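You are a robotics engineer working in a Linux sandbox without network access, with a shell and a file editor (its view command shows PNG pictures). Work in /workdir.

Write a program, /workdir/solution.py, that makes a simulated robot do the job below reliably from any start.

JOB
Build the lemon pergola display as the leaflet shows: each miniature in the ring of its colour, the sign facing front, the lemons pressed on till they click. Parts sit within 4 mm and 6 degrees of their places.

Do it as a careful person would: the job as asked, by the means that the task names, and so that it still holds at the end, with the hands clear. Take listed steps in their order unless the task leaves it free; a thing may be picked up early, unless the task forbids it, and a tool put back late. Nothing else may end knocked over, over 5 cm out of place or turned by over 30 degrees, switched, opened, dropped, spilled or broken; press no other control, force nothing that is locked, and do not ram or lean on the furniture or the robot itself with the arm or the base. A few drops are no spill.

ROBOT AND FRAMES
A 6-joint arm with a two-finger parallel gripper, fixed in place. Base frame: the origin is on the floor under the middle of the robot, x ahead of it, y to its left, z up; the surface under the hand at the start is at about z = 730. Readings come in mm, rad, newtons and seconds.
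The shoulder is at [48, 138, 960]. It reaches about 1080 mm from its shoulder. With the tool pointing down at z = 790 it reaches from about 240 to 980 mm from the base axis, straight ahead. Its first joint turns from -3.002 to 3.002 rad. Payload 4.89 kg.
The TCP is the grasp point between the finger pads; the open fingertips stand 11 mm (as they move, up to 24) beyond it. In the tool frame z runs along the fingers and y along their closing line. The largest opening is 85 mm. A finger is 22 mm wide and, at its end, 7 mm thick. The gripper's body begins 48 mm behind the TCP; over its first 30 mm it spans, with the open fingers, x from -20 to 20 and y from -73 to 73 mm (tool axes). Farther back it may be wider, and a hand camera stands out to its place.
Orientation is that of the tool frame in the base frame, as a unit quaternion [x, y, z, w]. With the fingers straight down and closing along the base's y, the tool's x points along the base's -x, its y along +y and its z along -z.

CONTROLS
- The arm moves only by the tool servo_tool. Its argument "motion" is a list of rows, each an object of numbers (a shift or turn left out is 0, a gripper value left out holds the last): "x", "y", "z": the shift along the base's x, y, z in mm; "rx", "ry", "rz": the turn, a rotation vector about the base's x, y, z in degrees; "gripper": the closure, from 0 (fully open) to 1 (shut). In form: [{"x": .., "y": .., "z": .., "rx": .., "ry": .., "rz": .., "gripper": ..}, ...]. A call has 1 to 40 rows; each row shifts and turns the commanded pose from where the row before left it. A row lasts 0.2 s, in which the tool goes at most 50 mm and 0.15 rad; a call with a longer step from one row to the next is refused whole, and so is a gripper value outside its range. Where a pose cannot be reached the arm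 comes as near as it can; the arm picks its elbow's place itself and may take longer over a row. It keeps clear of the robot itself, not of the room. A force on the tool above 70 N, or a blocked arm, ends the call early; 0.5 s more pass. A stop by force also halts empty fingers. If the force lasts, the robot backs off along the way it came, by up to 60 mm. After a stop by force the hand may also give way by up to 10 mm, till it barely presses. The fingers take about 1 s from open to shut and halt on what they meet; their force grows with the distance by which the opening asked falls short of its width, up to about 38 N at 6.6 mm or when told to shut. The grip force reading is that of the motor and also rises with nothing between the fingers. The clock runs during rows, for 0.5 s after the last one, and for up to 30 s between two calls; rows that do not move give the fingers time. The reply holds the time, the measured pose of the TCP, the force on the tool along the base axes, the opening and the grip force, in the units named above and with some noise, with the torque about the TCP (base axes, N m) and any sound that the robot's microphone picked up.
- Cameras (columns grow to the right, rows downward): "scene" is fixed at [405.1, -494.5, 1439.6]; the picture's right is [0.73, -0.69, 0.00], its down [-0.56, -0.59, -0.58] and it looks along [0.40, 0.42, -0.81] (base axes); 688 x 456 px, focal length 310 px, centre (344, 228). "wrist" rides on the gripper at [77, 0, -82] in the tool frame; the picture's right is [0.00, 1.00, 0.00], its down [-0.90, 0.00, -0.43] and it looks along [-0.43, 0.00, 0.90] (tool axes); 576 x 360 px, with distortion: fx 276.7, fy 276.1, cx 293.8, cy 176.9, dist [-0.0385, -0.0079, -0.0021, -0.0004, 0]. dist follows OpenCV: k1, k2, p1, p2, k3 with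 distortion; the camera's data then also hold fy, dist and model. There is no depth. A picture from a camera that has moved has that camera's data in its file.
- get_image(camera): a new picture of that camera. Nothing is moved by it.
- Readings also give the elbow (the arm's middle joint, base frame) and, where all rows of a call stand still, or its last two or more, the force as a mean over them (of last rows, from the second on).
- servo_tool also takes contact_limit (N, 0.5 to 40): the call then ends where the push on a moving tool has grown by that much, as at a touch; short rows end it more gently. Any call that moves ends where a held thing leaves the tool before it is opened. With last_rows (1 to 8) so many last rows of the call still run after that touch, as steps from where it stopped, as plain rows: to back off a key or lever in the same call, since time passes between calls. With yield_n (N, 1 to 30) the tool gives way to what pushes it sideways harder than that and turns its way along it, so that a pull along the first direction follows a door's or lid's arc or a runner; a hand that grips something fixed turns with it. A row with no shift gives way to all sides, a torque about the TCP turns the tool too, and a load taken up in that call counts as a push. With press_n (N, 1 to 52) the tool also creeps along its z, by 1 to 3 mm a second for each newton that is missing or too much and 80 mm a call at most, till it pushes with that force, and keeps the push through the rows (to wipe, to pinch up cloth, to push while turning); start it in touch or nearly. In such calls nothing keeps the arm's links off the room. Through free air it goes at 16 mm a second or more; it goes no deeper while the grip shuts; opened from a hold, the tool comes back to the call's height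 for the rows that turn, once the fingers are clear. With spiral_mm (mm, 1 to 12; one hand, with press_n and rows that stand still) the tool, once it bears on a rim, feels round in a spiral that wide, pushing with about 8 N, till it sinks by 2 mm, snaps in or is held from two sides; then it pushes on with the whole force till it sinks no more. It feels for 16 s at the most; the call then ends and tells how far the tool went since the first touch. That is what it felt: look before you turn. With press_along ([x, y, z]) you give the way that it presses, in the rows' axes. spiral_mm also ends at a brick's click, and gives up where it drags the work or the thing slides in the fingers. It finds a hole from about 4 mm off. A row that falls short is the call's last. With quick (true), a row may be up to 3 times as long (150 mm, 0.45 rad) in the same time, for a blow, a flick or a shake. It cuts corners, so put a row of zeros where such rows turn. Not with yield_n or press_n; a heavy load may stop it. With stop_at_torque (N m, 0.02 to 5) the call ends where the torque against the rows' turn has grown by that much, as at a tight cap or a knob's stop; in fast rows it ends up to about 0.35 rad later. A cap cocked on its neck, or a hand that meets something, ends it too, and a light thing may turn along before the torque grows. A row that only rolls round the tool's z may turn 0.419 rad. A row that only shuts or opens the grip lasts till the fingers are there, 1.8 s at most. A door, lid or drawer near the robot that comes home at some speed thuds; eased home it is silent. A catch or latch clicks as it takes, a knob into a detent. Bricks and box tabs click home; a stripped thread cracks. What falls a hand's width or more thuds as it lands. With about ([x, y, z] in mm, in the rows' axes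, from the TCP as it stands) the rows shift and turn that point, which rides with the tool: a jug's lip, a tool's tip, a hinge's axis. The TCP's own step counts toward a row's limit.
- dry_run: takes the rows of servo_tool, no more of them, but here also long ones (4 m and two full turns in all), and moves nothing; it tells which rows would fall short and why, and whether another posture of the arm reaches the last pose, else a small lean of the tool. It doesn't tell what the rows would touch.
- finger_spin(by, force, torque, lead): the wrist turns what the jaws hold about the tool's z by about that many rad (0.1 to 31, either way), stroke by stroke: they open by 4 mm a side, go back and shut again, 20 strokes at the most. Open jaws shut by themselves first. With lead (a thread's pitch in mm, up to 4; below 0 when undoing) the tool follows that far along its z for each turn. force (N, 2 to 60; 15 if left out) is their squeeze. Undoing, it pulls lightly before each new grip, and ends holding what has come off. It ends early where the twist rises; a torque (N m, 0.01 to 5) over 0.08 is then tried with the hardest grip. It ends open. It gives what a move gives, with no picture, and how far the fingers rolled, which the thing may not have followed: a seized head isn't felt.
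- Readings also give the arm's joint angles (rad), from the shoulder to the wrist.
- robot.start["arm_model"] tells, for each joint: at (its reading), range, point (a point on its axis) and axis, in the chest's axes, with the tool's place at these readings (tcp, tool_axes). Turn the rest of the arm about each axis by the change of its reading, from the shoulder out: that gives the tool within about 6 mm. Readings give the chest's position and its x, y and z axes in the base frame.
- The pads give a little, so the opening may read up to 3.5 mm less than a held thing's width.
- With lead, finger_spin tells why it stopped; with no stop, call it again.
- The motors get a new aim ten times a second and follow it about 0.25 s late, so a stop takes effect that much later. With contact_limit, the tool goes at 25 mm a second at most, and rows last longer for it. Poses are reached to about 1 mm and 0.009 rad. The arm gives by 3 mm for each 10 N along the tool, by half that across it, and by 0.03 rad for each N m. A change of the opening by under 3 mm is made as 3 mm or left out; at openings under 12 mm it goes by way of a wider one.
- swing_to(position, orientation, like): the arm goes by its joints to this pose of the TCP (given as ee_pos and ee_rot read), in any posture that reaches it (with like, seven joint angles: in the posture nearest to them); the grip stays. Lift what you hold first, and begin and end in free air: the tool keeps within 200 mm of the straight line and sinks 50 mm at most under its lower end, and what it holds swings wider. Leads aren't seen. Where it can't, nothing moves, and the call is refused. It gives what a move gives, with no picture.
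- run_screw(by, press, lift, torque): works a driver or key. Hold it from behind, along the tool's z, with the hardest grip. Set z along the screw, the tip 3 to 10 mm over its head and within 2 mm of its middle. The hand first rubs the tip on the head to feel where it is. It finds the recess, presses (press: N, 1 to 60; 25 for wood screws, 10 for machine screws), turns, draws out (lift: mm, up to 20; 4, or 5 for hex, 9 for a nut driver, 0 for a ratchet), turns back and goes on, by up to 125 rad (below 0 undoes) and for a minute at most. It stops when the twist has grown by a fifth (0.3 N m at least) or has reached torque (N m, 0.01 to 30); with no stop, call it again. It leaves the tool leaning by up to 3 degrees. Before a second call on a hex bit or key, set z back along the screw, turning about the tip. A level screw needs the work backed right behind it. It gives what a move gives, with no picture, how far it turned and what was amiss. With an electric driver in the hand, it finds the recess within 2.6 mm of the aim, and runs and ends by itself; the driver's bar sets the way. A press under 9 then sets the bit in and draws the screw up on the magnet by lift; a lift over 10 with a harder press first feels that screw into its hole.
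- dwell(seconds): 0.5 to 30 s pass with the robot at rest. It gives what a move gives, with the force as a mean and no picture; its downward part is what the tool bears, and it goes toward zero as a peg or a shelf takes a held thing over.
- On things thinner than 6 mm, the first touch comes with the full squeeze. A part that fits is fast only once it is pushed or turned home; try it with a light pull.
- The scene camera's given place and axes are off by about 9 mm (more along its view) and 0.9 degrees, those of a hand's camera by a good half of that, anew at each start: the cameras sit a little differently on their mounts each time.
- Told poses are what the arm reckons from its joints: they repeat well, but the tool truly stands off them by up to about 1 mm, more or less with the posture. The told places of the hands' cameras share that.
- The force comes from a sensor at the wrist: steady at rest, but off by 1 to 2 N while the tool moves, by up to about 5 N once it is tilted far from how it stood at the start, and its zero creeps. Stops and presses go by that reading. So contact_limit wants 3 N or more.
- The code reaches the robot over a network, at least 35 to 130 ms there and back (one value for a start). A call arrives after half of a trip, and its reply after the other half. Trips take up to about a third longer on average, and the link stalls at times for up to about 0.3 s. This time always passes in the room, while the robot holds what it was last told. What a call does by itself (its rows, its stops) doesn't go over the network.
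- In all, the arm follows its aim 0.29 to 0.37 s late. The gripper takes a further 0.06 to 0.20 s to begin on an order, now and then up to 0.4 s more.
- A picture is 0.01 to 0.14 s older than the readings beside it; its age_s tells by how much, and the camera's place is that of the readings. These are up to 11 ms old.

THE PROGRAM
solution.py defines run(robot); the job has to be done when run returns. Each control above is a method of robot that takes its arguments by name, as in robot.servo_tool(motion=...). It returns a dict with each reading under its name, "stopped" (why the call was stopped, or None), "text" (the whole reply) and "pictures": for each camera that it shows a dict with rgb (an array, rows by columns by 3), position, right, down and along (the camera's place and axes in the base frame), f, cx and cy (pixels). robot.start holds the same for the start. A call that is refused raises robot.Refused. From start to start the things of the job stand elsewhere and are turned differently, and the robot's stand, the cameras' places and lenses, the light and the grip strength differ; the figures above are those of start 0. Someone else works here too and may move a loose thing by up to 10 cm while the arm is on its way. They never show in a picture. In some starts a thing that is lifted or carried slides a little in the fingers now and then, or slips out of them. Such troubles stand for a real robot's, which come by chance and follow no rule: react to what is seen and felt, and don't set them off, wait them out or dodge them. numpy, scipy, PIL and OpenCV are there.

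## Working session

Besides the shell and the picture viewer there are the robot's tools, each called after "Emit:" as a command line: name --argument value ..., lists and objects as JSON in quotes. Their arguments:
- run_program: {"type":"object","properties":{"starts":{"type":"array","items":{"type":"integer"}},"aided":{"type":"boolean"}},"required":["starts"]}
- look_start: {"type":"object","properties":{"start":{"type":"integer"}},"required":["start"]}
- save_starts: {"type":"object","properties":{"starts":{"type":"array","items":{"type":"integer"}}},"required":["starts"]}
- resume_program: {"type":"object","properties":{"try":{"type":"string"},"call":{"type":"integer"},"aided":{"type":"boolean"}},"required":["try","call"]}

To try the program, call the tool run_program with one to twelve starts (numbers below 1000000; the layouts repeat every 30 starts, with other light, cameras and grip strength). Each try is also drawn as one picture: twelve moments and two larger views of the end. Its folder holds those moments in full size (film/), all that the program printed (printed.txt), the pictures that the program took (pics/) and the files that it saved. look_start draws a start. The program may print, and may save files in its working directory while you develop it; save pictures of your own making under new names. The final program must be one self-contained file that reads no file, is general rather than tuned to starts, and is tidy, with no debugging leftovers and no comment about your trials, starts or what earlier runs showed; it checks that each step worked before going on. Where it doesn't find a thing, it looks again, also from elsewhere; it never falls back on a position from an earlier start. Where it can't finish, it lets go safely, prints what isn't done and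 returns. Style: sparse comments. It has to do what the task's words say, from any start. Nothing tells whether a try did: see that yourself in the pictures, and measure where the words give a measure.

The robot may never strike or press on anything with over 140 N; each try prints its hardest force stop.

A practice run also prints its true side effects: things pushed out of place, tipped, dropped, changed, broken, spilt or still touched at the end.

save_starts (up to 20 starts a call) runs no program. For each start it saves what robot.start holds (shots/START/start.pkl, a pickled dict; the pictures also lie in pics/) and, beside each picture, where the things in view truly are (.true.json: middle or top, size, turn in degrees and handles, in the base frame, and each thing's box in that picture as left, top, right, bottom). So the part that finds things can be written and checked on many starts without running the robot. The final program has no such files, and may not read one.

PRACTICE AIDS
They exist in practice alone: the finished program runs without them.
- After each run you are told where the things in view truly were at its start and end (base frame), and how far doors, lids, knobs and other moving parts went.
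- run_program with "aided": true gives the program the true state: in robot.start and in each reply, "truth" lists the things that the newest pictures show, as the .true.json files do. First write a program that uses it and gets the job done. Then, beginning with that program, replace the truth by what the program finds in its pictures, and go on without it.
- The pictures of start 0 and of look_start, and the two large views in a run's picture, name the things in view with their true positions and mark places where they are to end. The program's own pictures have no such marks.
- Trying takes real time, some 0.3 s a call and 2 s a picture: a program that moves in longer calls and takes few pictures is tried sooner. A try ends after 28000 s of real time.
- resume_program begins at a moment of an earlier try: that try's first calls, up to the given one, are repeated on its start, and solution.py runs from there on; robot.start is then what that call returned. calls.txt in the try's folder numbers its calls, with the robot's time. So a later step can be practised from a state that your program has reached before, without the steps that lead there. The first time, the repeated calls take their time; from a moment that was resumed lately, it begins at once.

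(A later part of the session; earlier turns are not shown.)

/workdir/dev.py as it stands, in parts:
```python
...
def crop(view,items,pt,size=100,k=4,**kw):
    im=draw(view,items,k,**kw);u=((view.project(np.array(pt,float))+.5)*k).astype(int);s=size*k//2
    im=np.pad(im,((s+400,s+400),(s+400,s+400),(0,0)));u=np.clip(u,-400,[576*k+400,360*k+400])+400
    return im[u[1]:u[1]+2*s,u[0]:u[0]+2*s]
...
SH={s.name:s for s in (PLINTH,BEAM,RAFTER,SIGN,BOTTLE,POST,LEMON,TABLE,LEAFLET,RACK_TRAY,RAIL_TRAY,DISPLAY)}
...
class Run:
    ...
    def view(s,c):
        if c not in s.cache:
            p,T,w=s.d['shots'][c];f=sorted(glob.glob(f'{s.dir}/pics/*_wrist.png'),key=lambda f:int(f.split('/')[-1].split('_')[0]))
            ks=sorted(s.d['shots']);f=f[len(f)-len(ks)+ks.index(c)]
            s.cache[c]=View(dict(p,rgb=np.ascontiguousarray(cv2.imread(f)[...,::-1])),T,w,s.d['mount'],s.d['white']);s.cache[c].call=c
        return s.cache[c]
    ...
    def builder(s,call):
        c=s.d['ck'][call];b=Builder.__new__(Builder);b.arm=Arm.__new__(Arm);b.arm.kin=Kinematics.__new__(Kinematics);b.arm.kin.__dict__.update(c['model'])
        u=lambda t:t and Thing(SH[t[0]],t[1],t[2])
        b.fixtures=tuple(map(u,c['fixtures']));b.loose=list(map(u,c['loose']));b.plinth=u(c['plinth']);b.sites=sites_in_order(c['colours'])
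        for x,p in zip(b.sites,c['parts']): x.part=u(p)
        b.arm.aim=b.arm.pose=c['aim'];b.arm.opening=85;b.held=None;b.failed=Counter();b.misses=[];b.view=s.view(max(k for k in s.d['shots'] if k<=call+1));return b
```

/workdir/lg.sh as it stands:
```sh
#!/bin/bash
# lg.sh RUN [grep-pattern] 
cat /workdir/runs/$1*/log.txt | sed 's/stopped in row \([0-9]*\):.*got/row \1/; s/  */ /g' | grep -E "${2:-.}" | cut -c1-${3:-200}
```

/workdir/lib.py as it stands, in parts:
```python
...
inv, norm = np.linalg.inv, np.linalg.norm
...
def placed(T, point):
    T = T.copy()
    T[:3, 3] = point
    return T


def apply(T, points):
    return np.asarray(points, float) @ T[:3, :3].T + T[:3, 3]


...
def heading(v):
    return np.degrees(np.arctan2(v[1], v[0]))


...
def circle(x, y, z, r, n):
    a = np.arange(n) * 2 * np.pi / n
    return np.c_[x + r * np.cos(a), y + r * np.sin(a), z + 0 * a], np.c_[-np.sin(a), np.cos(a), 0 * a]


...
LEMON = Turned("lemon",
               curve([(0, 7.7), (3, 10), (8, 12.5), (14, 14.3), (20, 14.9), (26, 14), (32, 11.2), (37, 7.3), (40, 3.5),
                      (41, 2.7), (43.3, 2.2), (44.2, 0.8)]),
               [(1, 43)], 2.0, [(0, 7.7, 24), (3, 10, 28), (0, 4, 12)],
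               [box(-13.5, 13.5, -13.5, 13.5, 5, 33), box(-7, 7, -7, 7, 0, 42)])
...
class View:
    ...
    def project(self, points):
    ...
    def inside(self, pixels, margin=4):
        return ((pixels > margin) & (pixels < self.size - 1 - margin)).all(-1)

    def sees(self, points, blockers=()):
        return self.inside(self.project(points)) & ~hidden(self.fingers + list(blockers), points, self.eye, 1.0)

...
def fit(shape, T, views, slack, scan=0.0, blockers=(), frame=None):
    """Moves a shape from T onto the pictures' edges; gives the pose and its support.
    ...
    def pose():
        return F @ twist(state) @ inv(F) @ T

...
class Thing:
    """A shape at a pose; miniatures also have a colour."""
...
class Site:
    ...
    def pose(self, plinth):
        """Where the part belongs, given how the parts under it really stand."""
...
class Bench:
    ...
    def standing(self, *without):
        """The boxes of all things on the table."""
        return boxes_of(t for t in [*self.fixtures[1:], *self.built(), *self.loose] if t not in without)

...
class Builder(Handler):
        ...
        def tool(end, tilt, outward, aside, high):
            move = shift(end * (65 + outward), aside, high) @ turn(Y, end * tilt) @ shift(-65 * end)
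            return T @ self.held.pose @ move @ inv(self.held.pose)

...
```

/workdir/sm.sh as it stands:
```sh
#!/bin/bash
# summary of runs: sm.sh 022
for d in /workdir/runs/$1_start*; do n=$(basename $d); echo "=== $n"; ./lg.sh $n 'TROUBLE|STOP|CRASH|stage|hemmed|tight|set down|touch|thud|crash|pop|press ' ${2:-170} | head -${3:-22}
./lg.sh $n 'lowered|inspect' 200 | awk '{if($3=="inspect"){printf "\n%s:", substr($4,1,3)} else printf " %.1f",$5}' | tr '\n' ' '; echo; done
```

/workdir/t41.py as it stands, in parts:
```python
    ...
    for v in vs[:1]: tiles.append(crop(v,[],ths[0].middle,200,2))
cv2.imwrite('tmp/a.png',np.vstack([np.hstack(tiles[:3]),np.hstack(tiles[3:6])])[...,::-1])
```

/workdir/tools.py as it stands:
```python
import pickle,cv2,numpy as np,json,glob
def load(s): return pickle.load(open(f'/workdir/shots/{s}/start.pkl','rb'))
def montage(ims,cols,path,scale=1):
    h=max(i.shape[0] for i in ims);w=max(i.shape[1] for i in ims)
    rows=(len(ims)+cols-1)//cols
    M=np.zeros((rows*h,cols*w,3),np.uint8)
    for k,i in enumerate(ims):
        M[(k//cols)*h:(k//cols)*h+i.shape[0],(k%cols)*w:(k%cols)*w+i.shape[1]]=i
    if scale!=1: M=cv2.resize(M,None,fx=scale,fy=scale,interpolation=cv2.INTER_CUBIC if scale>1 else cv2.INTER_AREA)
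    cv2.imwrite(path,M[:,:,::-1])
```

Emit:
run_program --starts '[22,23,24,25,26,27]'

```text
start 22: the program ran to its end; ended at 970 s after 525 calls; force stops 0; side effects: none; picture: runs/032_start22/film.png
truly, at the start (base frame, mm): tiled pergola plinth middle [831.0, 9.0, 744.0], turned -96.0 degrees; chestnut post middle [898.0, 421.0, 831.0], turned -90.0 degrees; chestnut post middle [898.0, 353.0, 831.0], turned -90.0 degrees; chestnut post middle [898.0, 285.0, 831.0], turned -90.0 degrees; chestnut post middle [898.0, 217.0, 831.0], turned -90.0 degrees; notched beam middle [1013.0, -318.0, 738.0], turned 84.0 degrees; notched beam middle [903.0, -366.0, 754.0], turned -103.0 degrees; pergola rafter middle [791.0, -222.0, 754.0], turned -103.0 degrees; pergola rafter middle [749.0, -263.0, 754.0], turned 88.0 degrees; pergola rafter middle [704.0, -394.0, 746.0], turned -112.0 degrees; pergola rafter middle [756.0, -368.0, 754.0], turned -103.0 degrees; lemon display miniature middle [803.0, 262.0, 789.0], turned -77.0 degrees; melon display miniature middle [803.0, 433.0, 789.0], turned -110.0 degrees; pistachio display miniature middle [803.0, 205.0, 789.0], turned -66.0 degrees; aniseed display miniature middle [803.0, 319.0, 789.0], turned -88.0 degrees; berry display miniature middle [803.0, 376.0, 789.0], turned -99.0 degrees
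truly, at the end (base frame, mm): tiled pergola plinth middle [831.0, 9.0, 744.0], turned -96.0 degrees; chestnut post middle [874.0, -106.0, 829.0], turned -126.0 degrees; chestnut post middle [897.0, 113.0, 829.0], turned -126.0 degrees; chestnut post middle [788.0, 124.0, 829.0], turned -96.0 degrees; chestnut post middle [765.0, -95.0, 829.0], turned -111.0 degrees; notched beam middle [1013.0, -318.0, 738.0], turned 84.0 degrees; notched beam middle [776.0, 15.0, 901.0], turned -96.0 degrees; pergola rafter middle [791.0, -222.0, 754.0], turned -103.0 degrees; pergola rafter middle [749.0, -263.0, 754.0], turned 88.0 degrees; pergola rafter middle [704.0, -394.0, 746.0], turned -112.0 degrees; pergola rafter middle [756.0, -368.0, 754.0], turned -103.0 degrees; lemon display miniature middle [846.0, 94.0, 801.0], turned -102.0 degrees; melon display miniature middle [840.0, 51.0, 801.0], turned -176.0 degrees; pistachio display miniature middle [836.0, 8.0, 801.0], turned -121.0 degrees; aniseed display miniature middle [832.0, -34.0, 801.0], turned -154.0 degrees; berry display miniature middle [826.0, -76.0, 801.0], turned -164.0 degrees
Not placed: 1 x beam, 4 x rafter, 4 x lemon; the beam can't be taken.
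calls 525 cpu 214

start 23: the program ran to its end; ended at 1089 s after 586 calls; force stops 0; side effects: none; picture: runs/032_start23/film.png
truly, at the start (base frame, mm): tiled pergola plinth middle [770.0, -127.0, 744.0], turned -84.0 degrees; chestnut post middle [867.0, 270.0, 831.0], turned -93.0 degrees; chestnut post middle [864.0, 202.0, 831.0], turned -93.0 degrees; chestnut post middle [860.0, 134.0, 831.0], turned -93.0 degrees; chestnut post middle [857.0, 66.0, 831.0], turned -93.0 degrees; notched beam middle [905.0, -482.0, 754.0], turned -94.0 degrees; notched beam middle [857.0, -478.0, 754.0], turned -94.0 degrees; pergola rafter middle [724.0, -353.0, 754.0], turned -94.0 degrees; pergola rafter middle [720.0, -403.0, 754.0], turned -94.0 degrees; pergola rafter middle [717.0, -453.0, 754.0], turned -94.0 degrees; pergola rafter middle [713.0, -503.0, 754.0], turned -94.0 degrees; lemon display miniature middle [764.0, 115.0, 789.0], turned -80.0 degrees; melon display miniature middle [772.0, 286.0, 789.0], turned -113.0 degrees; pistachio display miniature middle [762.0, 58.0, 789.0], turned -69.0 degrees; aniseed display miniature middle [767.0, 172.0, 789.0], turned -91.0 degrees; berry display miniature middle [783.0, 226.0, 789.0], turned 59.0 degrees
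truly, at the end (base frame, mm): tiled pergola plinth middle [770.0, -127.0, 744.0], turned -84.0 degrees; chestnut post middle [813.0, -12.0, 829.0], turned -102.0 degrees; chestnut post middle [836.0, -231.0, 829.0], turned -117.0 degrees; chestnut post middle [704.0, -23.0, 829.0], turned -116.0 degrees; chestnut post middle [726.0, -242.0, 829.0], turned -117.0 degrees; notched beam middle [824.0, -122.0, 901.0], turned -84.0 degrees; notched beam middle [716.0, -133.0, 901.0], turned -84.0 degrees; pergola rafter middle [763.0, -56.0, 905.0], turned -84.0 degrees; pergola rafter middle [768.0, -104.0, 905.0], turned -84.0 degrees; pergola rafter middle [773.0, -151.0, 905.0], turned -84.0 degrees; pergola rafter middle [778.0, -199.0, 905.0], turned -84.0 degrees; lemon display miniature middle [766.0, -41.0, 803.0], turned -104.0 degrees; melon display miniature middle [771.0, -84.0, 801.0], turned -167.0 degrees; pistachio display miniature middle [776.0, -127.0, 801.0], turned -108.0 degrees; aniseed display miniature middle [779.0, -168.0, 801.0], turned -131.0 degrees; berry display miniature middle [784.0, -211.0, 801.0], turned 5.0 degrees
All parts are placed.
calls 586 cpu 130

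start 24: the program ran to its end; ended at 1012 s after 552 calls; force stops 0; side effects: none; picture: runs/032_start24/film.png
truly, at the start (base frame, mm): tiled pergola plinth middle [688.0, -157.0, 744.0], turned 169.0 degrees; chestnut post middle [806.0, 258.0, 831.0], turned -95.0 degrees; chestnut post middle [800.0, 190.0, 831.0], turned -95.0 degrees; chestnut post middle [795.0, 122.0, 831.0], turned -95.0 degrees; chestnut post middle [789.0, 54.0, 831.0], turned -95.0 degrees; notched beam middle [847.0, -452.0, 754.0], turned -84.0 degrees; notched beam middle [799.0, -458.0, 754.0], turned -84.0 degrees; pergola rafter middle [646.0, -358.0, 754.0], turned -84.0 degrees; pergola rafter middle [617.0, -658.0, 738.0], turned -118.0 degrees; pergola rafter middle [657.0, -458.0, 754.0], turned -84.0 degrees; pergola rafter middle [629.0, -547.0, 746.0], turned 88.0 degrees; lemon display miniature middle [707.0, 118.0, 789.0], turned 96.0 degrees; melon display miniature middle [701.0, 288.0, 789.0], turned -169.0 degrees; pistachio display miniature middle [693.0, 50.0, 789.0], turned -71.0 degrees; aniseed display miniature middle [703.0, 164.0, 789.0], turned -93.0 degrees; berry display miniature middle [696.0, 208.0, 789.0], turned -3.0 degrees
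truly, at the end (base frame, mm): tiled pergola plinth middle [688.0, -157.0, 744.0], turned 169.0 degrees; chestnut post middle [786.0, -232.0, 829.0], turned -121.0 degrees; chestnut post middle [590.0, -82.0, 829.0], turned -121.0 degrees; chestnut post middle [807.0, -124.0, 829.0], turned -121.0 degrees; chestnut post middle [569.0, -190.0, 829.0], turned -121.0 degrees; notched beam middle [678.0, -211.0, 901.0], turned -11.0 degrees; notched beam middle [699.0, -103.0, 901.0], turned -11.0 degrees; pergola rafter middle [759.0, -171.0, 905.0], turned -11.0 degrees; pergola rafter middle [618.0, -143.0, 905.0], turned -11.0 degrees; pergola rafter middle [712.0, -162.0, 905.0], turned 169.0 degrees; pergola rafter middle [665.0, -153.0, 905.0], turned -11.0 degrees; lemon display miniature middle [772.0, -178.0, 801.0], turned 25.0 degrees; melon display miniature middle [728.0, -170.0, 801.0], turned 151.0 degrees; pistachio display miniature middle [687.0, -162.0, 801.0], turned -96.0 degrees; aniseed display miniature middle [645.0, -154.0, 801.0], turned -164.0 degrees; berry display miniature middle [603.0, -145.0, 801.0], turned -29.0 degrees
All parts are placed.
calls 552 cpu 121

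start 25: the program ran to its end; ended at 1433 s after 691 calls; force stops 0; side effects: pg lemon3 broken; picture: runs/032_start25/film.png
truly, at the start (base frame, mm): tiled pergola plinth middle [605.0, -33.0, 744.0], turned 156.0 degrees; chestnut post middle [681.0, 380.0, 831.0], turned -89.0 degrees; chestnut post middle [681.0, 312.0, 831.0], turned -89.0 degrees; chestnut post middle [682.0, 244.0, 831.0], turned -89.0 degrees; chestnut post middle [683.0, 176.0, 831.0], turned -89.0 degrees; notched beam middle [799.0, -407.0, 738.0], turned 88.0 degrees; notched beam middle [706.0, -382.0, 754.0], turned -94.0 degrees; pergola rafter middle [602.0, -221.0, 744.0], turned -107.0 degrees; pergola rafter middle [568.0, -309.0, 754.0], turned -94.0 degrees; pergola rafter middle [545.0, -366.0, 754.0], turned 87.0 degrees; pergola rafter middle [562.0, -409.0, 754.0], turned -94.0 degrees; lemon display miniature middle [587.0, 220.0, 789.0], turned -76.0 degrees; melon display miniature middle [586.0, 391.0, 789.0], turned -109.0 degrees; pistachio display miniature middle [588.0, 163.0, 789.0], turned -65.0 degrees; aniseed display miniature middle [587.0, 277.0, 789.0], turned -87.0 degrees; berry display miniature middle [586.0, 334.0, 789.0], turned -98.0 degrees
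truly, at the end (base frame, mm): tiled pergola plinth middle [605.0, -33.0, 744.0], turned 156.0 degrees; chestnut post middle [482.0, -39.0, 829.0], turned -144.0 degrees; chestnut post middle [727.0, -27.0, 829.0], turned -128.0 degrees; chestnut post middle [526.0, 62.0, 829.0], turned -113.0 degrees; chestnut post middle [687.0, -126.0, 829.0], turned -113.0 degrees; notched beam middle [608.0, -92.0, 853.0], turned 159.0 degrees; notched beam middle [627.0, 18.0, 901.0], turned -24.0 degrees; pergola rafter middle [602.0, -221.0, 744.0], turned -107.0 degrees; pergola rafter middle [568.0, -309.0, 754.0], turned -94.0 degrees; pergola rafter middle [545.0, -367.0, 754.0], turned 87.0 degrees; pergola rafter middle [562.0, -409.0, 754.0], turned -94.0 degrees; lemon display miniature middle [682.0, -73.0, 801.0], turned -104.0 degrees; melon display miniature middle [642.0, -54.0, 801.0], turned -145.0 degrees; pistachio display miniature middle [603.0, -37.0, 801.0], turned -75.0 degrees; aniseed display miniature middle [563.0, -20.0, 801.0], turned -127.0 degrees; berry display miniature middle [524.0, -2.0, 801.0], turned -137.0 degrees
Not placed: 1 x beam, 4 x rafter, 4 x lemon; no beam is to be seen.
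calls 691 cpu 545

start 26: the program ran to its end; ended at 1538 s after 797 calls; force stops 0; side effects: pg lemon1 broken; picture: runs/032_start26/film.png
truly, at the start (base frame, mm): tiled pergola plinth middle [689.0, 68.0, 744.0], turned -89.0 degrees; chestnut post middle [806.0, 469.0, 831.0], turned -90.0 degrees; chestnut post middle [806.0, 401.0, 831.0], turned -90.0 degrees; chestnut post middle [806.0, 333.0, 831.0], turned -90.0 degrees; chestnut post middle [806.0, 265.0, 831.0], turned -90.0 degrees; notched beam middle [853.0, -279.0, 754.0], turned -92.0 degrees; notched beam middle [805.0, -277.0, 754.0], turned -92.0 degrees; pergola rafter middle [692.0, -105.0, 735.0], turned 78.0 degrees; pergola rafter middle [665.0, -209.0, 754.0], turned -92.0 degrees; pergola rafter middle [694.0, -259.0, 754.0], turned -99.0 degrees; pergola rafter middle [662.0, -308.0, 754.0], turned -92.0 degrees; lemon display miniature middle [711.0, 310.0, 789.0], turned -77.0 degrees; melon display miniature middle [711.0, 481.0, 789.0], turned -110.0 degrees; pistachio display miniature middle [711.0, 253.0, 789.0], turned -66.0 degrees; aniseed display miniature middle [711.0, 367.0, 789.0], turned -88.0 degrees; berry display miniature middle [711.0, 424.0, 789.0], turned -99.0 degrees
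truly, at the end (base frame, mm): tiled pergola plinth middle [689.0, 68.0, 744.0], turned -89.0 degrees; chestnut post middle [741.0, 179.0, 829.0], turned -104.0 degrees; chestnut post middle [746.0, -41.0, 829.0], turned -133.0 degrees; chestnut post middle [631.0, 176.0, 829.0], turned -103.0 degrees; chestnut post middle [636.0, -43.0, 829.0], turned -119.0 degrees; notched beam middle [634.0, 66.0, 901.0], turned -89.0 degrees; notched beam middle [743.0, 69.0, 901.0], turned -89.0 degrees; pergola rafter middle [690.0, -5.0, 905.0], turned 91.0 degrees; pergola rafter middle [688.0, 91.0, 905.0], turned -89.0 degrees; pergola rafter middle [686.0, 140.0, 905.0], turned -89.0 degrees; pergola rafter middle [689.0, 44.0, 905.0], turned -89.0 degrees; lemon display miniature middle [691.0, 154.0, 801.0], turned -91.0 degrees; melon display miniature middle [692.0, 111.0, 801.0], turned -93.0 degrees; pistachio display miniature middle [693.0, 67.0, 801.0], turned -34.0 degrees; aniseed display miniature middle [694.0, 24.0, 801.0], turned -56.0 degrees; berry display miniature middle [696.0, -17.0, 801.0], turned -157.0 degrees
Not placed: 1 x lemon; the lemon is not where it was.
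calls 797 cpu 383

start 27: the program ran to its end; ended at 1003 s after 561 calls; force stops 0; side effects: none; picture: runs/032_start27/film.png
truly, at the start (base frame, mm): tiled pergola plinth middle [785.0, 10.0, 744.0], turned -175.0 degrees; chestnut post middle [848.0, 421.0, 831.0], turned -90.0 degrees; chestnut post middle [848.0, 353.0, 831.0], turned -90.0 degrees; chestnut post middle [848.0, 285.0, 831.0], turned -90.0 degrees; chestnut post middle [848.0, 217.0, 831.0], turned -90.0 degrees; notched beam middle [896.0, -314.0, 754.0], turned -88.0 degrees; notched beam middle [848.0, -316.0, 754.0], turned -88.0 degrees; pergola rafter middle [701.0, -207.0, 754.0], turned -88.0 degrees; pergola rafter middle [703.0, -256.0, 754.0], turned -88.0 degrees; pergola rafter middle [670.0, -308.0, 754.0], turned 98.0 degrees; pergola rafter middle [708.0, -356.0, 754.0], turned -88.0 degrees; lemon display miniature middle [753.0, 262.0, 789.0], turned -77.0 degrees; melon display miniature middle [753.0, 433.0, 789.0], turned -110.0 degrees; pistachio display miniature middle [753.0, 205.0, 789.0], turned -66.0 degrees; aniseed display miniature middle [753.0, 319.0, 789.0], turned -88.0 degrees; berry display miniature middle [753.0, 376.0, 789.0], turned -99.0 degrees
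truly, at the end (base frame, mm): tiled pergola plinth middle [785.0, 10.0, 744.0], turned -175.0 degrees; chestnut post middle [680.0, -54.0, 829.0], turned -130.0 degrees; chestnut post middle [890.0, 74.0, 829.0], turned -115.0 degrees; chestnut post middle [671.0, 55.0, 829.0], turned -115.0 degrees; chestnut post middle [899.0, -35.0, 829.0], turned -101.0 degrees; notched beam middle [790.0, -45.0, 901.0], turned 5.0 degrees; notched beam middle [780.0, 65.0, 901.0], turned 5.0 degrees; pergola rafter middle [857.0, 16.0, 905.0], turned -175.0 degrees; pergola rafter middle [808.0, 12.0, 905.0], turned 5.0 degrees; pergola rafter middle [713.0, 3.0, 905.0], turned 5.0 degrees; pergola rafter middle [761.0, 8.0, 905.0], turned -175.0 degrees; lemon display miniature middle [871.0, 13.0, 801.0], turned -102.0 degrees; melon display miniature middle [828.0, 9.0, 801.0], turned -135.0 degrees; pistachio display miniature middle [785.0, 6.0, 801.0], turned -90.0 degrees; aniseed display miniature middle [742.0, 2.0, 801.0], turned -114.0 degrees; berry display miniature middle [699.0, -2.0, 801.0], turned -124.0 degrees
All parts are placed.
calls 561 cpu 104
```

```bash
cd /workdir && ./sm.sh 032 175 24
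```

```text
=== 032_start22
 29 33.4 hemmed in beam [1015.2 -316.8 738.6] 30.00
 58 112.9 hemmed in beam [1015.2 -316.8 738.6] 30.00
 84 161.5 hemmed in beam [1015.2 -316.8 738.6] 30.00
 107 205.9 hemmed in beam [1015.2 -316.8 738.6] 30.00
 130 251.9 hemmed in beam [1015.2 -316.8 738.6] 30.00
 153 299.1 hemmed in beam [1015.2 -316.8 738.6] 30.00
 181 360.3 hemmed in beam [1015.2 -316.8 738.6] 30.00
 204 404.3 hemmed in beam [1015.2 -316.8 738.6] 30.00
 227 451.6 hemmed in beam [1015.2 -316.8 738.6] 30.00
 252 500.4 hemmed in beam [1015.2 -316.8 738.6] 30.00
 278 554.0 hemmed in beam [1015.2 -316.8 738.6] 30.00
 302 601.0 hemmed in beam [1015.2 -316.8 738.6] 30.00
 306 611.3 TROUBLE the beam can't be taken
 330 638.2 hemmed in beam [1015.3 -317.1 738.4] 30.00
 330 638.2 hemmed in lemon [857.5 363.9 755.4] 17.14
 334 656.2 stage lemon 16.26 tilts 3.63 13.00 open 53 [-17.8 0.0 22.1] to [670.3 74.4 767.3]
 350 690.5 set down -1.89
 352 694.0 hemmed in beam [1015.3 -317.1 738.4] 30.00
 356 705.6 TROUBLE the beam can't be taken
 380 732.6 hemmed in beam [1015.2 -317.0 738.9] 30.00
 384 746.5 TROUBLE the beam can't be taken
 408 773.6 hemmed in beam [1015.0 -316.8 738.9] 30.00
 412 789.2 TROUBLE the beam can't be taken
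 436 816.5 hemmed in beam [1015.3 -317.1 738.5] 30.00
 yel: 5.8 ora: 0.3 gre: 1.1 blu: 1.3 red: -0.1 sig: -1.0 pos: 0.6 pos: -0.2 pos: 0.8 pos: 0.8 bea: 1.1 bea: lem: bea: bea: bea: bea: bea: bea: bea:
=== 032_start23
 532 969.2 stage lemon 2.50 tilts 4.43 2.00 open 44 [-16.4 0.0 15.6] to [756.0 102.1 774.5]
 545 1010.2 set down -1.85
 yel: 4.9 ora: 0.0 gre: 0.2 blu: 0.5 red: 0.1 sig: -0.7 pos: -0.4 pos: -0.0 pos: -0.4 pos: 0.1 bea: -0.5 bea: 0.6 raf: -0.4 raf: 0.2 raf: 0.3 raf: -0.3 lem: 0.9 lem: 1.2 lem: 1.4 lem: lem: 1.4
=== 032_start24
 yel: 5.1 ora: -0.3 gre: 0.4 blu: 0.2 red: -0.0 sig: -0.2 pos: 0.5 pos: 1.2 pos: -0.0 pos: -0.3 bea: 0.2 bea: 0.6 raf: 1.0 raf: -0.4 raf: -0.6 raf: -1.9 lem: 0.8 lem: 0.9 lem: 1.6 lem: 2.4
=== 032_start25
 39 84.3 SOUND heard: crash
 39 84.3 STOP stopped in row 8: the held thing left the tool; the commanded pose is now the measured one [-0.7 -0.5 -0.1] [-0.0 -0.5 0.8] [heard: crash stopped in row 8: the h
 39 84.3 TROUBLE the yellow miniature did not come away
 371 698.1 stage beam 9.48 tilts 30.01 60.00 open 30 [12.4 0.0 -21.3] to [592.7 295.6 885.6]
 388 746.7 set down -0.02
 498 902.7 TROUBLE the beam at (0, 55) on the plinth has fallen
 526 968.5 TROUBLE the beam is not where it was
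 560 1037.9 TROUBLE no beam is to be seen
 594 1135.4 TROUBLE no beam is to be seen
 622 1228.0 TROUBLE the beam is not where it was
 656 1301.0 TROUBLE no beam is to be seen
 690 1398.6 TROUBLE no beam is to be seen
 yel: yel: 5.4 ora: 0.9 gre: 0.5 blu: 1.1 red: 0.8 sig: 4.1 -0.2 pos: 2.6 pos: 0.1 pos: 0.1 pos: -0.5 bea: 1.2 bea: bea: 26.9 26.7 26.8 26.6 27.4 23.7 14.3 bea: bea:
=== 032_start26
 405 740.6 stage rafter 12.04 tilts 45.09 45.00 open 30 [-17.5 26.1 -0.0] to [648.4 457.8 840.4]
 422 789.2 set down 0.13
 491 903.7 TROUBLE the lemon is not where it was
 492 911.0 SOUND heard: crash, thud, thud
 586 1068.9 TROUBLE the lemon is not where it was
 616 1122.1 hemmed in lemon [1037.0 371.6 745.5] 30.00
 624 1163.1 TROUBLE the lemon is not where it was
 660 1237.8 TROUBLE no lemon is to be seen
 694 1309.3 TROUBLE no lemon is to be seen
 724 1356.9 hemmed in lemon [1037.2 372.1 745.3] 30.00
 732 1395.9 TROUBLE the lemon is not where it was
 754 1422.9 hemmed in lemon [1033.0 373.7 749.0] 30.00
 762 1456.9 TROUBLE the lemon is not where it was
 796 1535.9 TROUBLE no lemon is to be seen
 yel: 4.5 ora: -0.1 gre: -0.1 blu: -1.1 red: -0.3 sig: -0.3 pos: -0.3 pos: 0.2 pos: 0.5 pos: -0.1 bea: -0.4 bea: 0.2 raf: -0.2 raf: -0.2 raf: -0.0 raf: raf: 0.0 lem: 1.6 lem: lem: 1.0 lem: 1.4 lem: lem: lem: lem:
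=== 032_start27
 yel: 5.2 ora: -0.2 gre: 0.5 blu: 0.2 red: -0.3 sig: -0.4 pos: 0.4 pos: -0.1 pos: -0.2 pos: 0.3 bea: 0.1 bea: 1.3 raf: -0.5 raf: -0.2 raf: -0.5 raf: -0.6 lem: 0.3 lem: 1.4 lem: 0.0 lem: 1.0
```

```bash
cd /workdir && ./lg.sh 032_start25 . 200 | awk '$1<=70' | grep -v creep | head -30; echo; ./lg.sh 032_start26 . 200 | awk '$1>=478 && $1<=525' | grep -v creep | head -30; cat > t42.py <<'E'
from dev import *
import sys
r=Run(sys.argv[1])
for ck in sys.argv[2:]:
    c=r.d['ck'][max(k for k in r.d['ck'] if k<=int(ck))]
    print(ck,'table',c['fixtures'][0][1][:3,3],[(n,T[:3,3],round(heading(T[:,0]))) for n,T,_ in c['fixtures'][1:]])
    for n,T,col in c['loose']:
        if n in ('lemon',) or col=='yellow': print('  ',n,col,apply(T,SH[n].middle),T[:3,2])
E
python3 t42.py 032_start25 30 70;python3 t42.py 032_start26 30 488 520
```

```text
 29 35.0 settled [-0.1 1.7 -4.0] [605.1 -32.9 758.5] 156.09 20 [yellow orange green blue red]
 29 35.0 --- checkpoint 0 cpu 29.49
 33 71.1 inspect yellow miniature [587.6 219.9 789.8] [0.0 0.0 0.4] tilt 0.07 merit 0.60
 33 71.1 plan 0.22 tilts 0.07 0.00 open 32 [-0.0 0.0 105.7]
 36 76.7 hover [0.0 0.0 -0.1] merit 0.49
 38 81.9 shut 17.50 [-0.3 -0.6 0.5] [0.4 -0.8 0.6]
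 39 84.3 SOUND heard: crash
 39 84.3 STOP stopped in row 8: the held thing left the tool; the commanded pose is now the measured one [-0.7 -0.5 -0.1] [-0.0 -0.5 0.8] [heard: crash stopped in row 8: the held thing left the tool; 
 39 84.3 TROUBLE the yellow miniature did not come away
 63 108.5 surveyed 20 20 [0.1 -0.2 -0.3]
 63 108.5 --- checkpoint 0 cpu 56.59
 67 140.4 inspect yellow miniature [587.0 221.3 789.8] [-0.0 0.2 -0.0] tilt 0.10 merit 0.57
 67 140.4 plan 1.66 tilts 0.10 0.00 open 32 [-0.0 0.0 105.7]
 70 146.9 hover [0.1 -0.0 0.1] merit 0.50

 479 876.4 track [-0.0 -0.2 0.5] 0.06 [0.88 138]
 479 876.4 measure lemon [0.3 0.2 -0.5] 1.08 merit 0.64
 479 876.4 --- checkpoint 17 cpu 145.31
 483 880.0 track [0.0 0.1 -0.3] 0.01 [0.92 161]
 483 880.0 measure beam [0.4 0.1 -0.3] 0.41 merit 0.80
 487 889.6 inspect lemon [585.7 264.7 753.5] [-1.8 1.7 -0.3] tilt 84.23 merit 0.78
 487 889.6 plan 5.26 tilts 39.23 45.00 open 44 [-12.0 0.0 32.0]
 491 903.7 hover [0.0 -0.0 -0.0] merit 0.00
 491 903.7 TROUBLE the lemon is not where it was
 492 911.0 SOUND heard: crash, thud, thud
 515 931.1 surveyed 3 3 [-0.0 -0.1 -0.0]
 515 931.1 --- checkpoint 17 cpu 173.60
 519 958.0 track [0.1 -0.0 -0.0] 0.00 [0.92 162]
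 519 958.0 measure beam [0.4 0.1 -0.3] 0.35 merit 0.80
 523 966.5 inspect lemon [628.4 389.5 753.4] [0.0 -0.3 -0.2] tilt 84.22 merit 0.68
 523 966.5 plan 7.09 tilts 24.22 60.00 open 44 [-14.7 0.0 28.5]
30 table [399.53 -43.15 730.53] [('leaflet', array([822.31, -42.42, 730.51]), -86), ('tray with the rack', array([582.11, 276.93, 730.4 ]), -90), ('tray with the rails', array([ 619.29, -377.42,  730.41]), -94)]
   lemon None [494.98 350.55 752.29] [-0.18 -0.98  0.1 ]
   lemon None [452.89 343.2  752.45] [0.57 0.82 0.07]
   lemon None [474.67 237.16 752.86] [ 0.13 -0.99  0.06]
   lemon None [461.61 140.64 753.6 ] [-0.83  0.56  0.07]
   miniature yellow [587.61 219.85 789.37] [0. 0. 1.]
70 table [399.18 -46.3  730.46] [('leaflet', array([822.49, -41.79, 730.57]), -86), ('tray with the rack', array([582.16, 277.  , 730.43]), -89), ('tray with the rails', array([ 619.11, -377.56,  730.48]), -94)]
   lemon None [503.77 348.77 754.05] [-0.15 -0.98  0.14]
   lemon None [477.33 237.34 753.12] [ 0.14 -0.99  0.08]
   lemon None [455.16 341.44 753.34] [0.58 0.81 0.07]
   miniature yellow [587.05 221.11 789.78] [-0. -0.  1.]
   lemon None [461.61 140.64 753.6 ] [-0.83  0.56  0.07]Traceback (most recent call last):
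  File "/workdir/t42.py", line 5, in <module>
    c=r.d['ck'][max(k for k in r.d['ck'] if k<=int(ck))]
                ~~~^^^^^^^^^^^^^^^^^^^^^^^^^^^^^^^^^^^^
ValueError: max() iterable argument is empty
```

```bash
cd /workdir && cat > t43.py <<'E'
from dev import *
import sys
r=Run(sys.argv[1]);pt=np.array(eval(sys.argv[2]),float);lo,hi=int(sys.argv[3]),int(sys.argv[4]);size=int(sys.argv[5]) if len(sys.argv)>5 else 160
tiles=[]
for c in sorted(r.d['shots']):
    if lo<=c<=hi:
        v=r.view(c)
        if v.inside(v.project(pt[None]),-20)[0] and (pt-v.eye)@v.pose[:3,2]>0:
            im=crop(v,[],pt,size,2).copy();cv2.putText(im,str(c),(5,20),0,.7,(255,0,255),2);cv2.circle(im,(size,size),3,(255,0,255),-1);tiles.append(im)
n=max(1,1280//(2*size));tiles=tiles[-3*n:]
while len(tiles)%n: tiles.append(tiles[0]*0)
cv2.imwrite('tmp/a.png',np.vstack([np.hstack(tiles[i:i+n]) for i in range(0,len(tiles),n)])[...,::-1]);print('ok')
E
python3 t43.py 032_start25 "461.6,140.6,753" 1 50 128; ls runs/032_start25/film; sed -n 29,42p runs/032_start25/calls.txt
```

```text
ok
00_0s.png
01_66s.png
02_99s.png
03_160s.png
04_227s.png
05_323s.png
06_444s.png
07_617s.png
08_860s.png
09_1030s.png
10_1236s.png
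11_1433s.png
29 35.1 s get_image
30 66.2 s servo_tool
31 66.3 s get_image
32 71.1 s servo_tool
33 71.2 s get_image
34 73.3 s servo_tool
35 76.7 s servo_tool
36 76.8 s get_image
37 80.4 s servo_tool
38 81.9 s servo_tool
39 84.3 s servo_tool
40 87.3 s servo_tool
41 87.4 s get_image
42 88.8 s servo_tool
```

View /workdir/tmp/a.png

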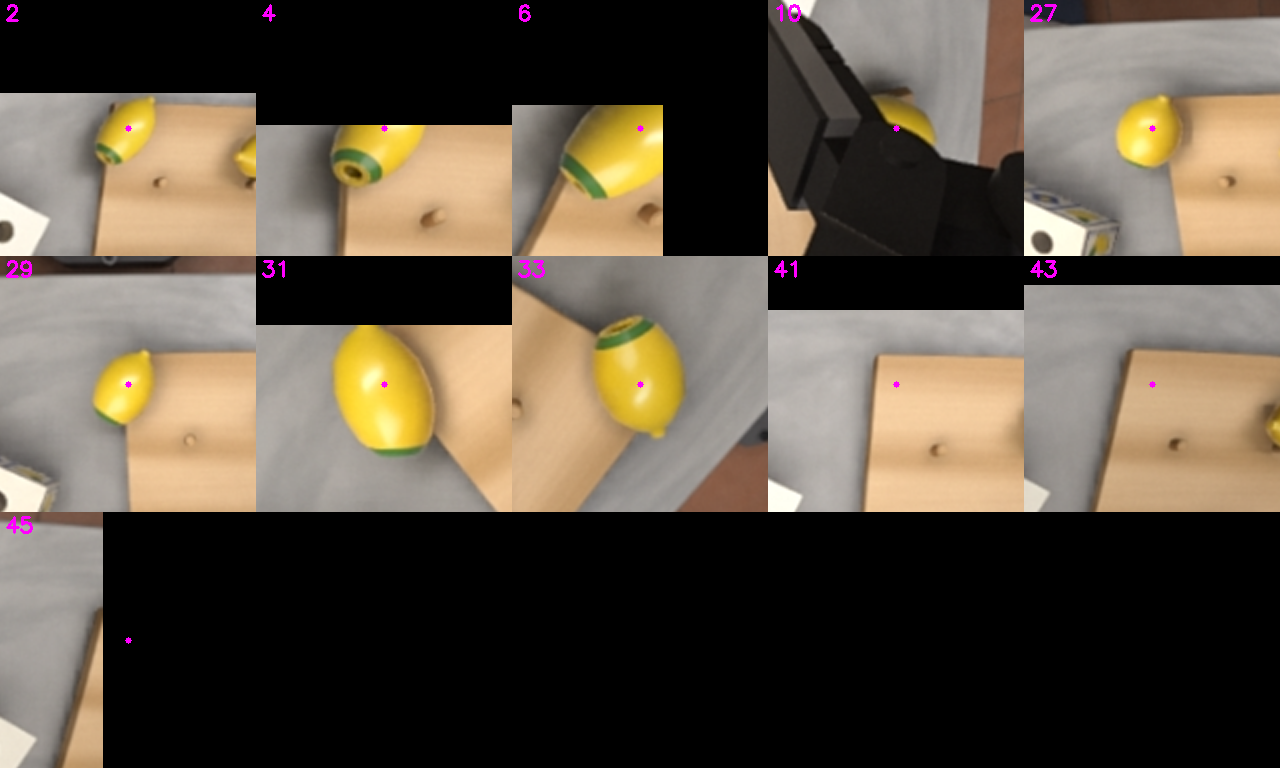

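```bash
cd /workdir && cat > t44.py <<'E'
from dev import *
import sys
r=Run(sys.argv[1]);ck=int(sys.argv[2]);lo,hi=int(sys.argv[3]),int(sys.argv[4])
b=r.builder(min(r.d['ck'],key=lambda k:abs(k-ck)))
times={int(l.split()[0]):l.split()[1] for l in open(r.dir+'/calls.txt') if l.split()[0].isdigit()}
print('table',b.fixtures[0].pose[:3,3],'tray',b.fixtures[2].pose[:3,3],heading(b.fixtures[2].pose[:,0]))
for t in b.loose:
    if t.shape is not LEMON: continue
    print('lemon',t.middle,t.pose[:3,2],'in tray',apply(inv(b.fixtures[2].pose),t.middle))
    for c in sorted(r.d['shots']):
        if lo<=c<=hi:
            v=r.view(c);bl=b.standing(t)
            if v.sees(apply(t.pose,t.shape.skin),bl).mean()>.8 and norm(v.eye-t.middle)<480:
                T,m=fit(LEMON,t.pose,[v],(6,6,.01,.01,.01,.1),12,bl,placed(np.eye(4),t.middle))
                print('   ',c,times[c],Thing(LEMON,T).middle-t.middle,round(m,2))
E
python3 t44.py 032_start25 29 1 48; python3 t43.py 032_start26 "585.7,264.7,753" 484 515 160
```

```text
table [399.53 -43.15 730.53] tray [582.11 276.93 730.4 ] -89.51678619564757
lemon [494.98 350.55 752.29] [-0.18 -0.98  0.1 ] in tray [-74.35 -86.51  21.9 ]
    27 32.3 [-0.03 -0.2  -0.  ] 0.69
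    29 35.1 [ 0.12  0.18 -0.  ] 0.76
    33 71.2 [-0.44  2.47 -0.  ] 0.64
    36 76.8 [-0.46  0.94 -0.  ] 0.75
lemon [452.89 343.2  752.45] [0.57 0.82 0.07] in tray [ -67.36 -128.65   22.06]
    27 32.3 [-0.13 -0.21 -0.  ] 0.73
    29 35.1 [ 0.03  0.11 -0.  ] 0.63
    33 71.2 [-0.87  1.76 -0.  ] 0.53
lemon [474.67 237.16 752.86] [ 0.13 -0.99  0.06] in tray [  38.86 -107.77   22.47]
    27 32.3 [-0.03  0.01 -0.  ] 0.61
    29 35.1 [ 0.18 -0.03 -0.  ] 0.7
    33 71.2 [-0.43  0.74 -0.  ] 0.72
    41 87.4 [ 2.35  0.09 -0.  ] 0.68
lemon [461.61 140.64 753.6 ] [-0.83  0.56  0.07] in tray [ 135.27 -121.64   23.2 ]
    2 1.6 [-0.42 -0.29 -0.  ] 0.57
    27 32.3 [-0.04  0.38 -0.  ] 0.59
    29 35.1 [ 0.19 -0.29 -0.  ] 0.65
    33 71.2 [-0.19 -0.14 -0.  ] 0.6
    41 87.4 [2.47 6.06 0.  ] 0.03
    43 88.9 [-0.58  2.43  0.  ] 0.03
ok
```

View /workdir/tmp/a.png

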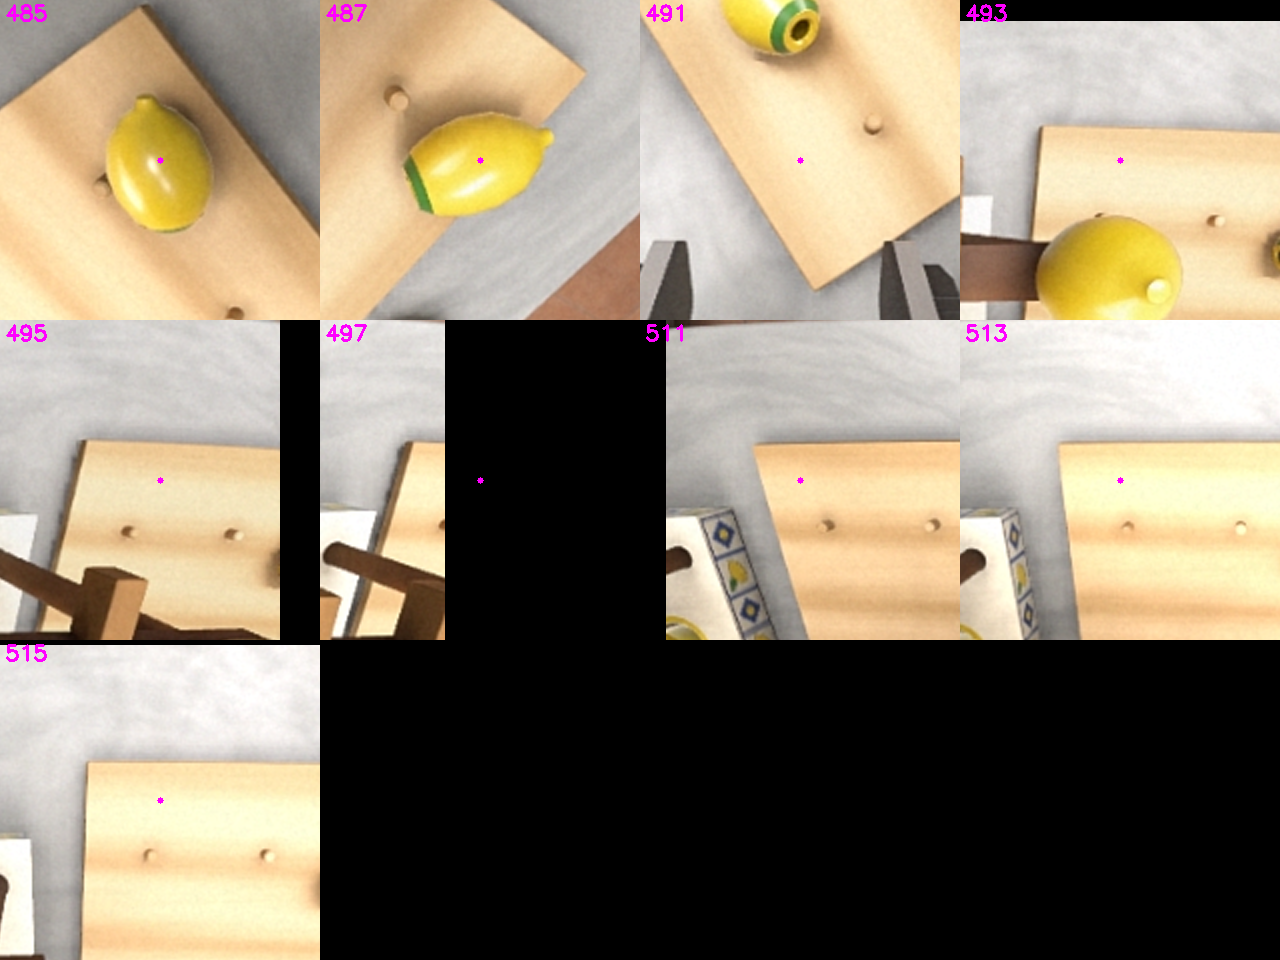

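```bash
cd /workdir && sed -n 484,496p runs/032_start26/calls.txt; cat > t45.py <<'E'
from dev import *
import sys
r=Run(sys.argv[1]);tiles=[]
for c in sys.argv[2:]:
    v=r.view(int(c));im=v.rgb.copy();cv2.putText(im,c,(5,20),0,.7,(255,0,255),2);tiles.append(im);print(c,v.tool[:3,3],v.tool[:3,2],v.tool[:3,0],v.opening)
if len(tiles)%2: tiles.append(tiles[0]*0)
cv2.imwrite('tmp/a.png',np.vstack([np.hstack(tiles[i:i+2]) for i in range(0,len(tiles),2)])[...,::-1])
E
python3 t45.py 032_start26 485 487 491 493; python3 t44.py 032_start26 479 480 493;  python3 t44.py 032_start26 29 1 493 | awk '/^lemon/ || NR%4==0' | head -60
```

```text
484 885.8 s servo_tool
485 885.9 s get_image
486 889.6 s servo_tool
487 889.7 s get_image
488 893.4 s servo_tool
489 902.3 s servo_tool
490 903.7 s servo_tool
491 903.8 s get_image
492 911.0 s servo_tool
493 911.0 s get_image
494 912.2 s servo_tool
495 912.3 s get_image
496 913.5 s servo_tool
485 [527.7 321.4 836.7] [ 0.04  0.07 -1.  ] [-0.5  -0.87 -0.08] 85.2
487 [652.  326.1 836.5] [-0.04  0.07 -1.  ] [ 0.5  -0.86 -0.08] 85.2
491 [555.4 223.8 817.1] [ 0.35  0.53 -0.77] [0.42 0.65 0.64] 44.4
493 [685.5 102.4 971.5] [-0.17  0.   -0.99] [-0.99 -0.    0.17] 84.9
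table [498.86  56.79 730.28] tray [706.05 365.85 730.15] -89.97131851390526
lemon [537.7  353.   745.99] [ 0.57  0.8  -0.21] in tray [  12.76 -168.36   15.84]
    485 885.9 [-0.11 -1.02 -0.  ] 0.58
    491 903.8 [ 1.01 -0.55 -0.  ] 0.58
    493 911.0 [-2.7   6.16  0.  ] 0.02
lemon [587.54 263.04 753.83] [-0.53 -0.84  0.06] in tray [ 102.75 -118.56   23.68]
    481 878.1 [-2.01  1.66 -0.  ] 0.78
    485 885.9 [-2.29  1.39 -0.  ] 0.59
    487 889.7 [-1.61  1.73 -0.  ] 0.69
    491 903.8 [-6.56  7.92  0.  ] 0.07
    493 911.0 [12.15  1.05  0.  ] 0.04
lemon [629.21 414.21 754.05] [ 0.83 -0.55  0.04] in tray [-48.4  -76.81  23.91]
    485 885.9 [4.87 6.52 0.  ] 0.65
    487 889.7 [ 5.68  6.06 -0.  ] 0.62
    493 911.0 [ 1.26 -6.92 -0.  ] 0.13
lemon [537.7  353.   745.99] [ 0.57  0.8  -0.21] in tray [  12.76 -168.36   15.84]
    29 35.6 [ 0.19 -0.39 -0.  ] 0.67
    80 166.1 [-0.02 -0.19 -0.  ] 0.62
    103 203.0 [-0.23 -0.35 -0.  ] 0.66
    143 267.6 [ 0.99  0.85 -0.  ] 0.7
    211 389.0 [ 0.38 -0.53 -0.  ] 0.64
    266 484.1 [-1.33 -0.38 -0.  ] 0.77
    454 839.0 [-0.13  0.12 -0.  ] 0.68
    491 903.8 [ 1.01 -0.55 -0.  ] 0.58
lemon [640.52 349.07 754.81] [0.55 0.82 0.17] in tray [ 16.74 -65.54  24.67]
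    25 31.6 [ 0.    0.03 -0.  ] 0.77
    43 102.5 [ 0.77 -0.79 -0.  ] 0.7
    55 123.6 [-1.93  1.67 -0.  ] 0.57
    80 166.1 [-1.81  1.78 -0.  ] 0.56
    96 191.8 [-1.88  1.93 -0.  ] 0.5
    111 213.2 [-1.89  2.31 -0.  ] 0.52
    141 265.8 [-2.15  1.23 -0.  ] 0.71
    202 377.2 [-1.98  1.25 -0.  ] 0.61
    213 392.3 [-10.81   4.02   0.  ] 0.21
    260 472.4 [-1.78  1.69 -0.  ] 0.53
    346 642.4 [-1.95  1.59 -0.  ] 0.56
    369 679.3 [-2.04  1.33 -0.  ] 0.55
    431 806.2 [-1.9   1.27 -0.  ] 0.73
    458 844.4 [-1.51  0.68 -0.  ] 0.65
    487 889.7 [ -6.35 -11.56  -0.  ] 0.02
lemon [587.54 263.04 753.83] [-0.53 -0.84  0.06] in tray [ 102.75 -118.56   23.68]
    4 4.8 [-0.06  0.02 -0.  ] 0.7
    43 102.5 [-0.07  0.33 -0.  ] 0.63
    78 165.2 [-2.49  1.79 -0.  ] 0.77
    89 177.8 [-2.43  2.59 -0.  ] 0.56
    103 203.0 [-2.62  1.44 -0.  ] 0.73
    117 223.8 [-2.08  1.4  -0.  ] 0.62
    137 256.7 [-2.45  2.06 -0.  ] 0.72
    204 378.1 [-1.99  1.73 -0.  ] 0.78
    215 397.3 [-2.72  1.68 -0.  ] 0.75
    346 642.4 [-2.1  1.8 -0. ] 0.7
    369 679.3 [-2.17  1.68 -0.  ] 0.73
    390 718.6 [-2.1   1.97 -0.  ] 0.75
    431 806.2 [-1.74  1.97 -0.  ] 0.61
    479 876.4 [-2.2   1.74 -0.  ] 0.72
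    491 903.8 [-6.56  7.92  0.  ] 0.07
lemon [629.21 414.21 754.05] [ 0.83 -0.55  0.04] in tray [-48.4  -76.81  23.91]
    29 35.6 [ 0.53 -0.13 -0.  ] 0.62
    66 137.2 [4.88 7.25 0.  ] 0.63
    91 183.4 [ 5.38  5.97 -0.  ] 0.61
    111 213.2 [5.73 7.45 0.  ] 0.61
    143 267.6 [ 5.03  7.29 -0.  ] 0.57
    204 378.1 [ 5.28  6.73 -0.  ] 0.59
    215 397.3 [ 5.43  7.72 -0.  ] 0.62
    344 641.5 [ 5.21  6.25 -0.  ] 0.58
    431 806.2 [ 5.06  7.1  -0.  ] 0.66
    458 844.4 [ 6.06  6.77 -0.  ] 0.63
    493 911.0 [ 1.26 -6.92 -0.  ] 0.13
```

View /workdir/tmp/a.png

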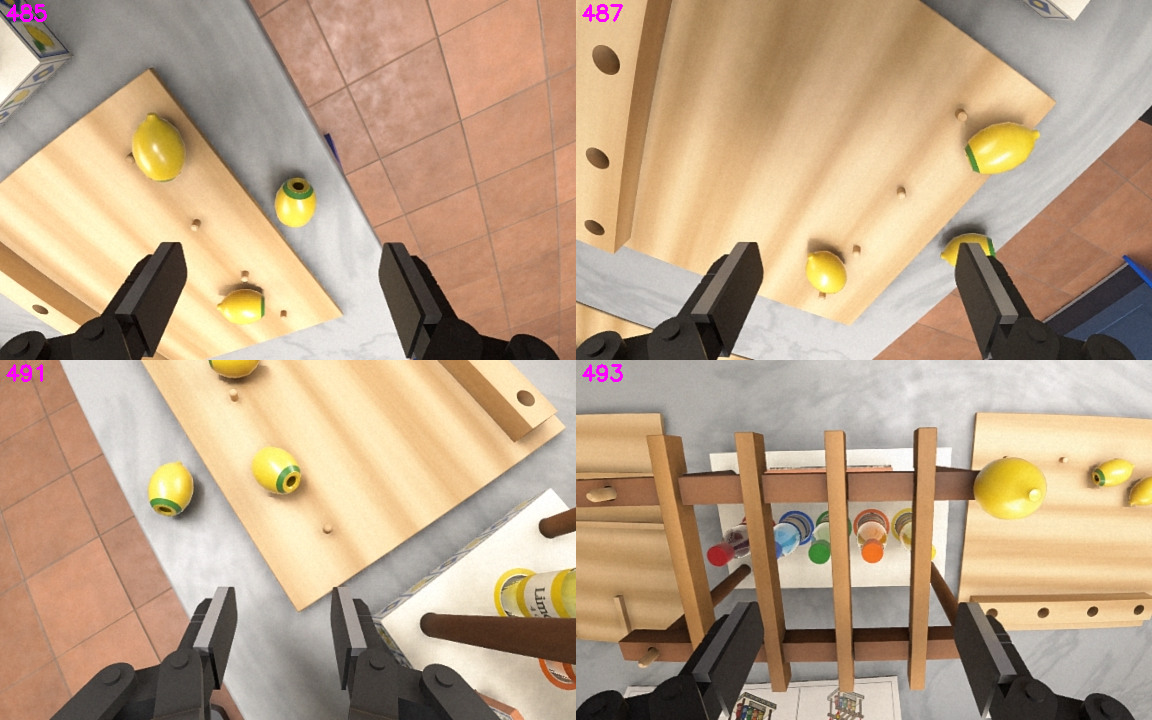

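```bash
cd /workdir && cat > solution.py <<'E'
import cv2, numpy as np
def run(robot):
    tiles=[]
    for k in range(6):
        r=robot.get_image(camera="wrist");im=r["pictures"]["wrist"]["rgb"].copy()
        d=robot.dwell(seconds=0.5 if k<3 else 2)
        print(k,d['t'],[l for l in d['text'].split('\n') if 'heard' in l],[(t['name'],t.get('centre')) for t in r.get('truth',[]) if 'lemon' in t['name'] and 'mini' not in t['name']])
        tiles.append(im)
    cv2.imwrite('/workdir/tmp/a.png',np.vstack([np.hstack(tiles[i:i+2]) for i in range(0,6,2)])[...,::-1])
E
```

```text
(no output)
```

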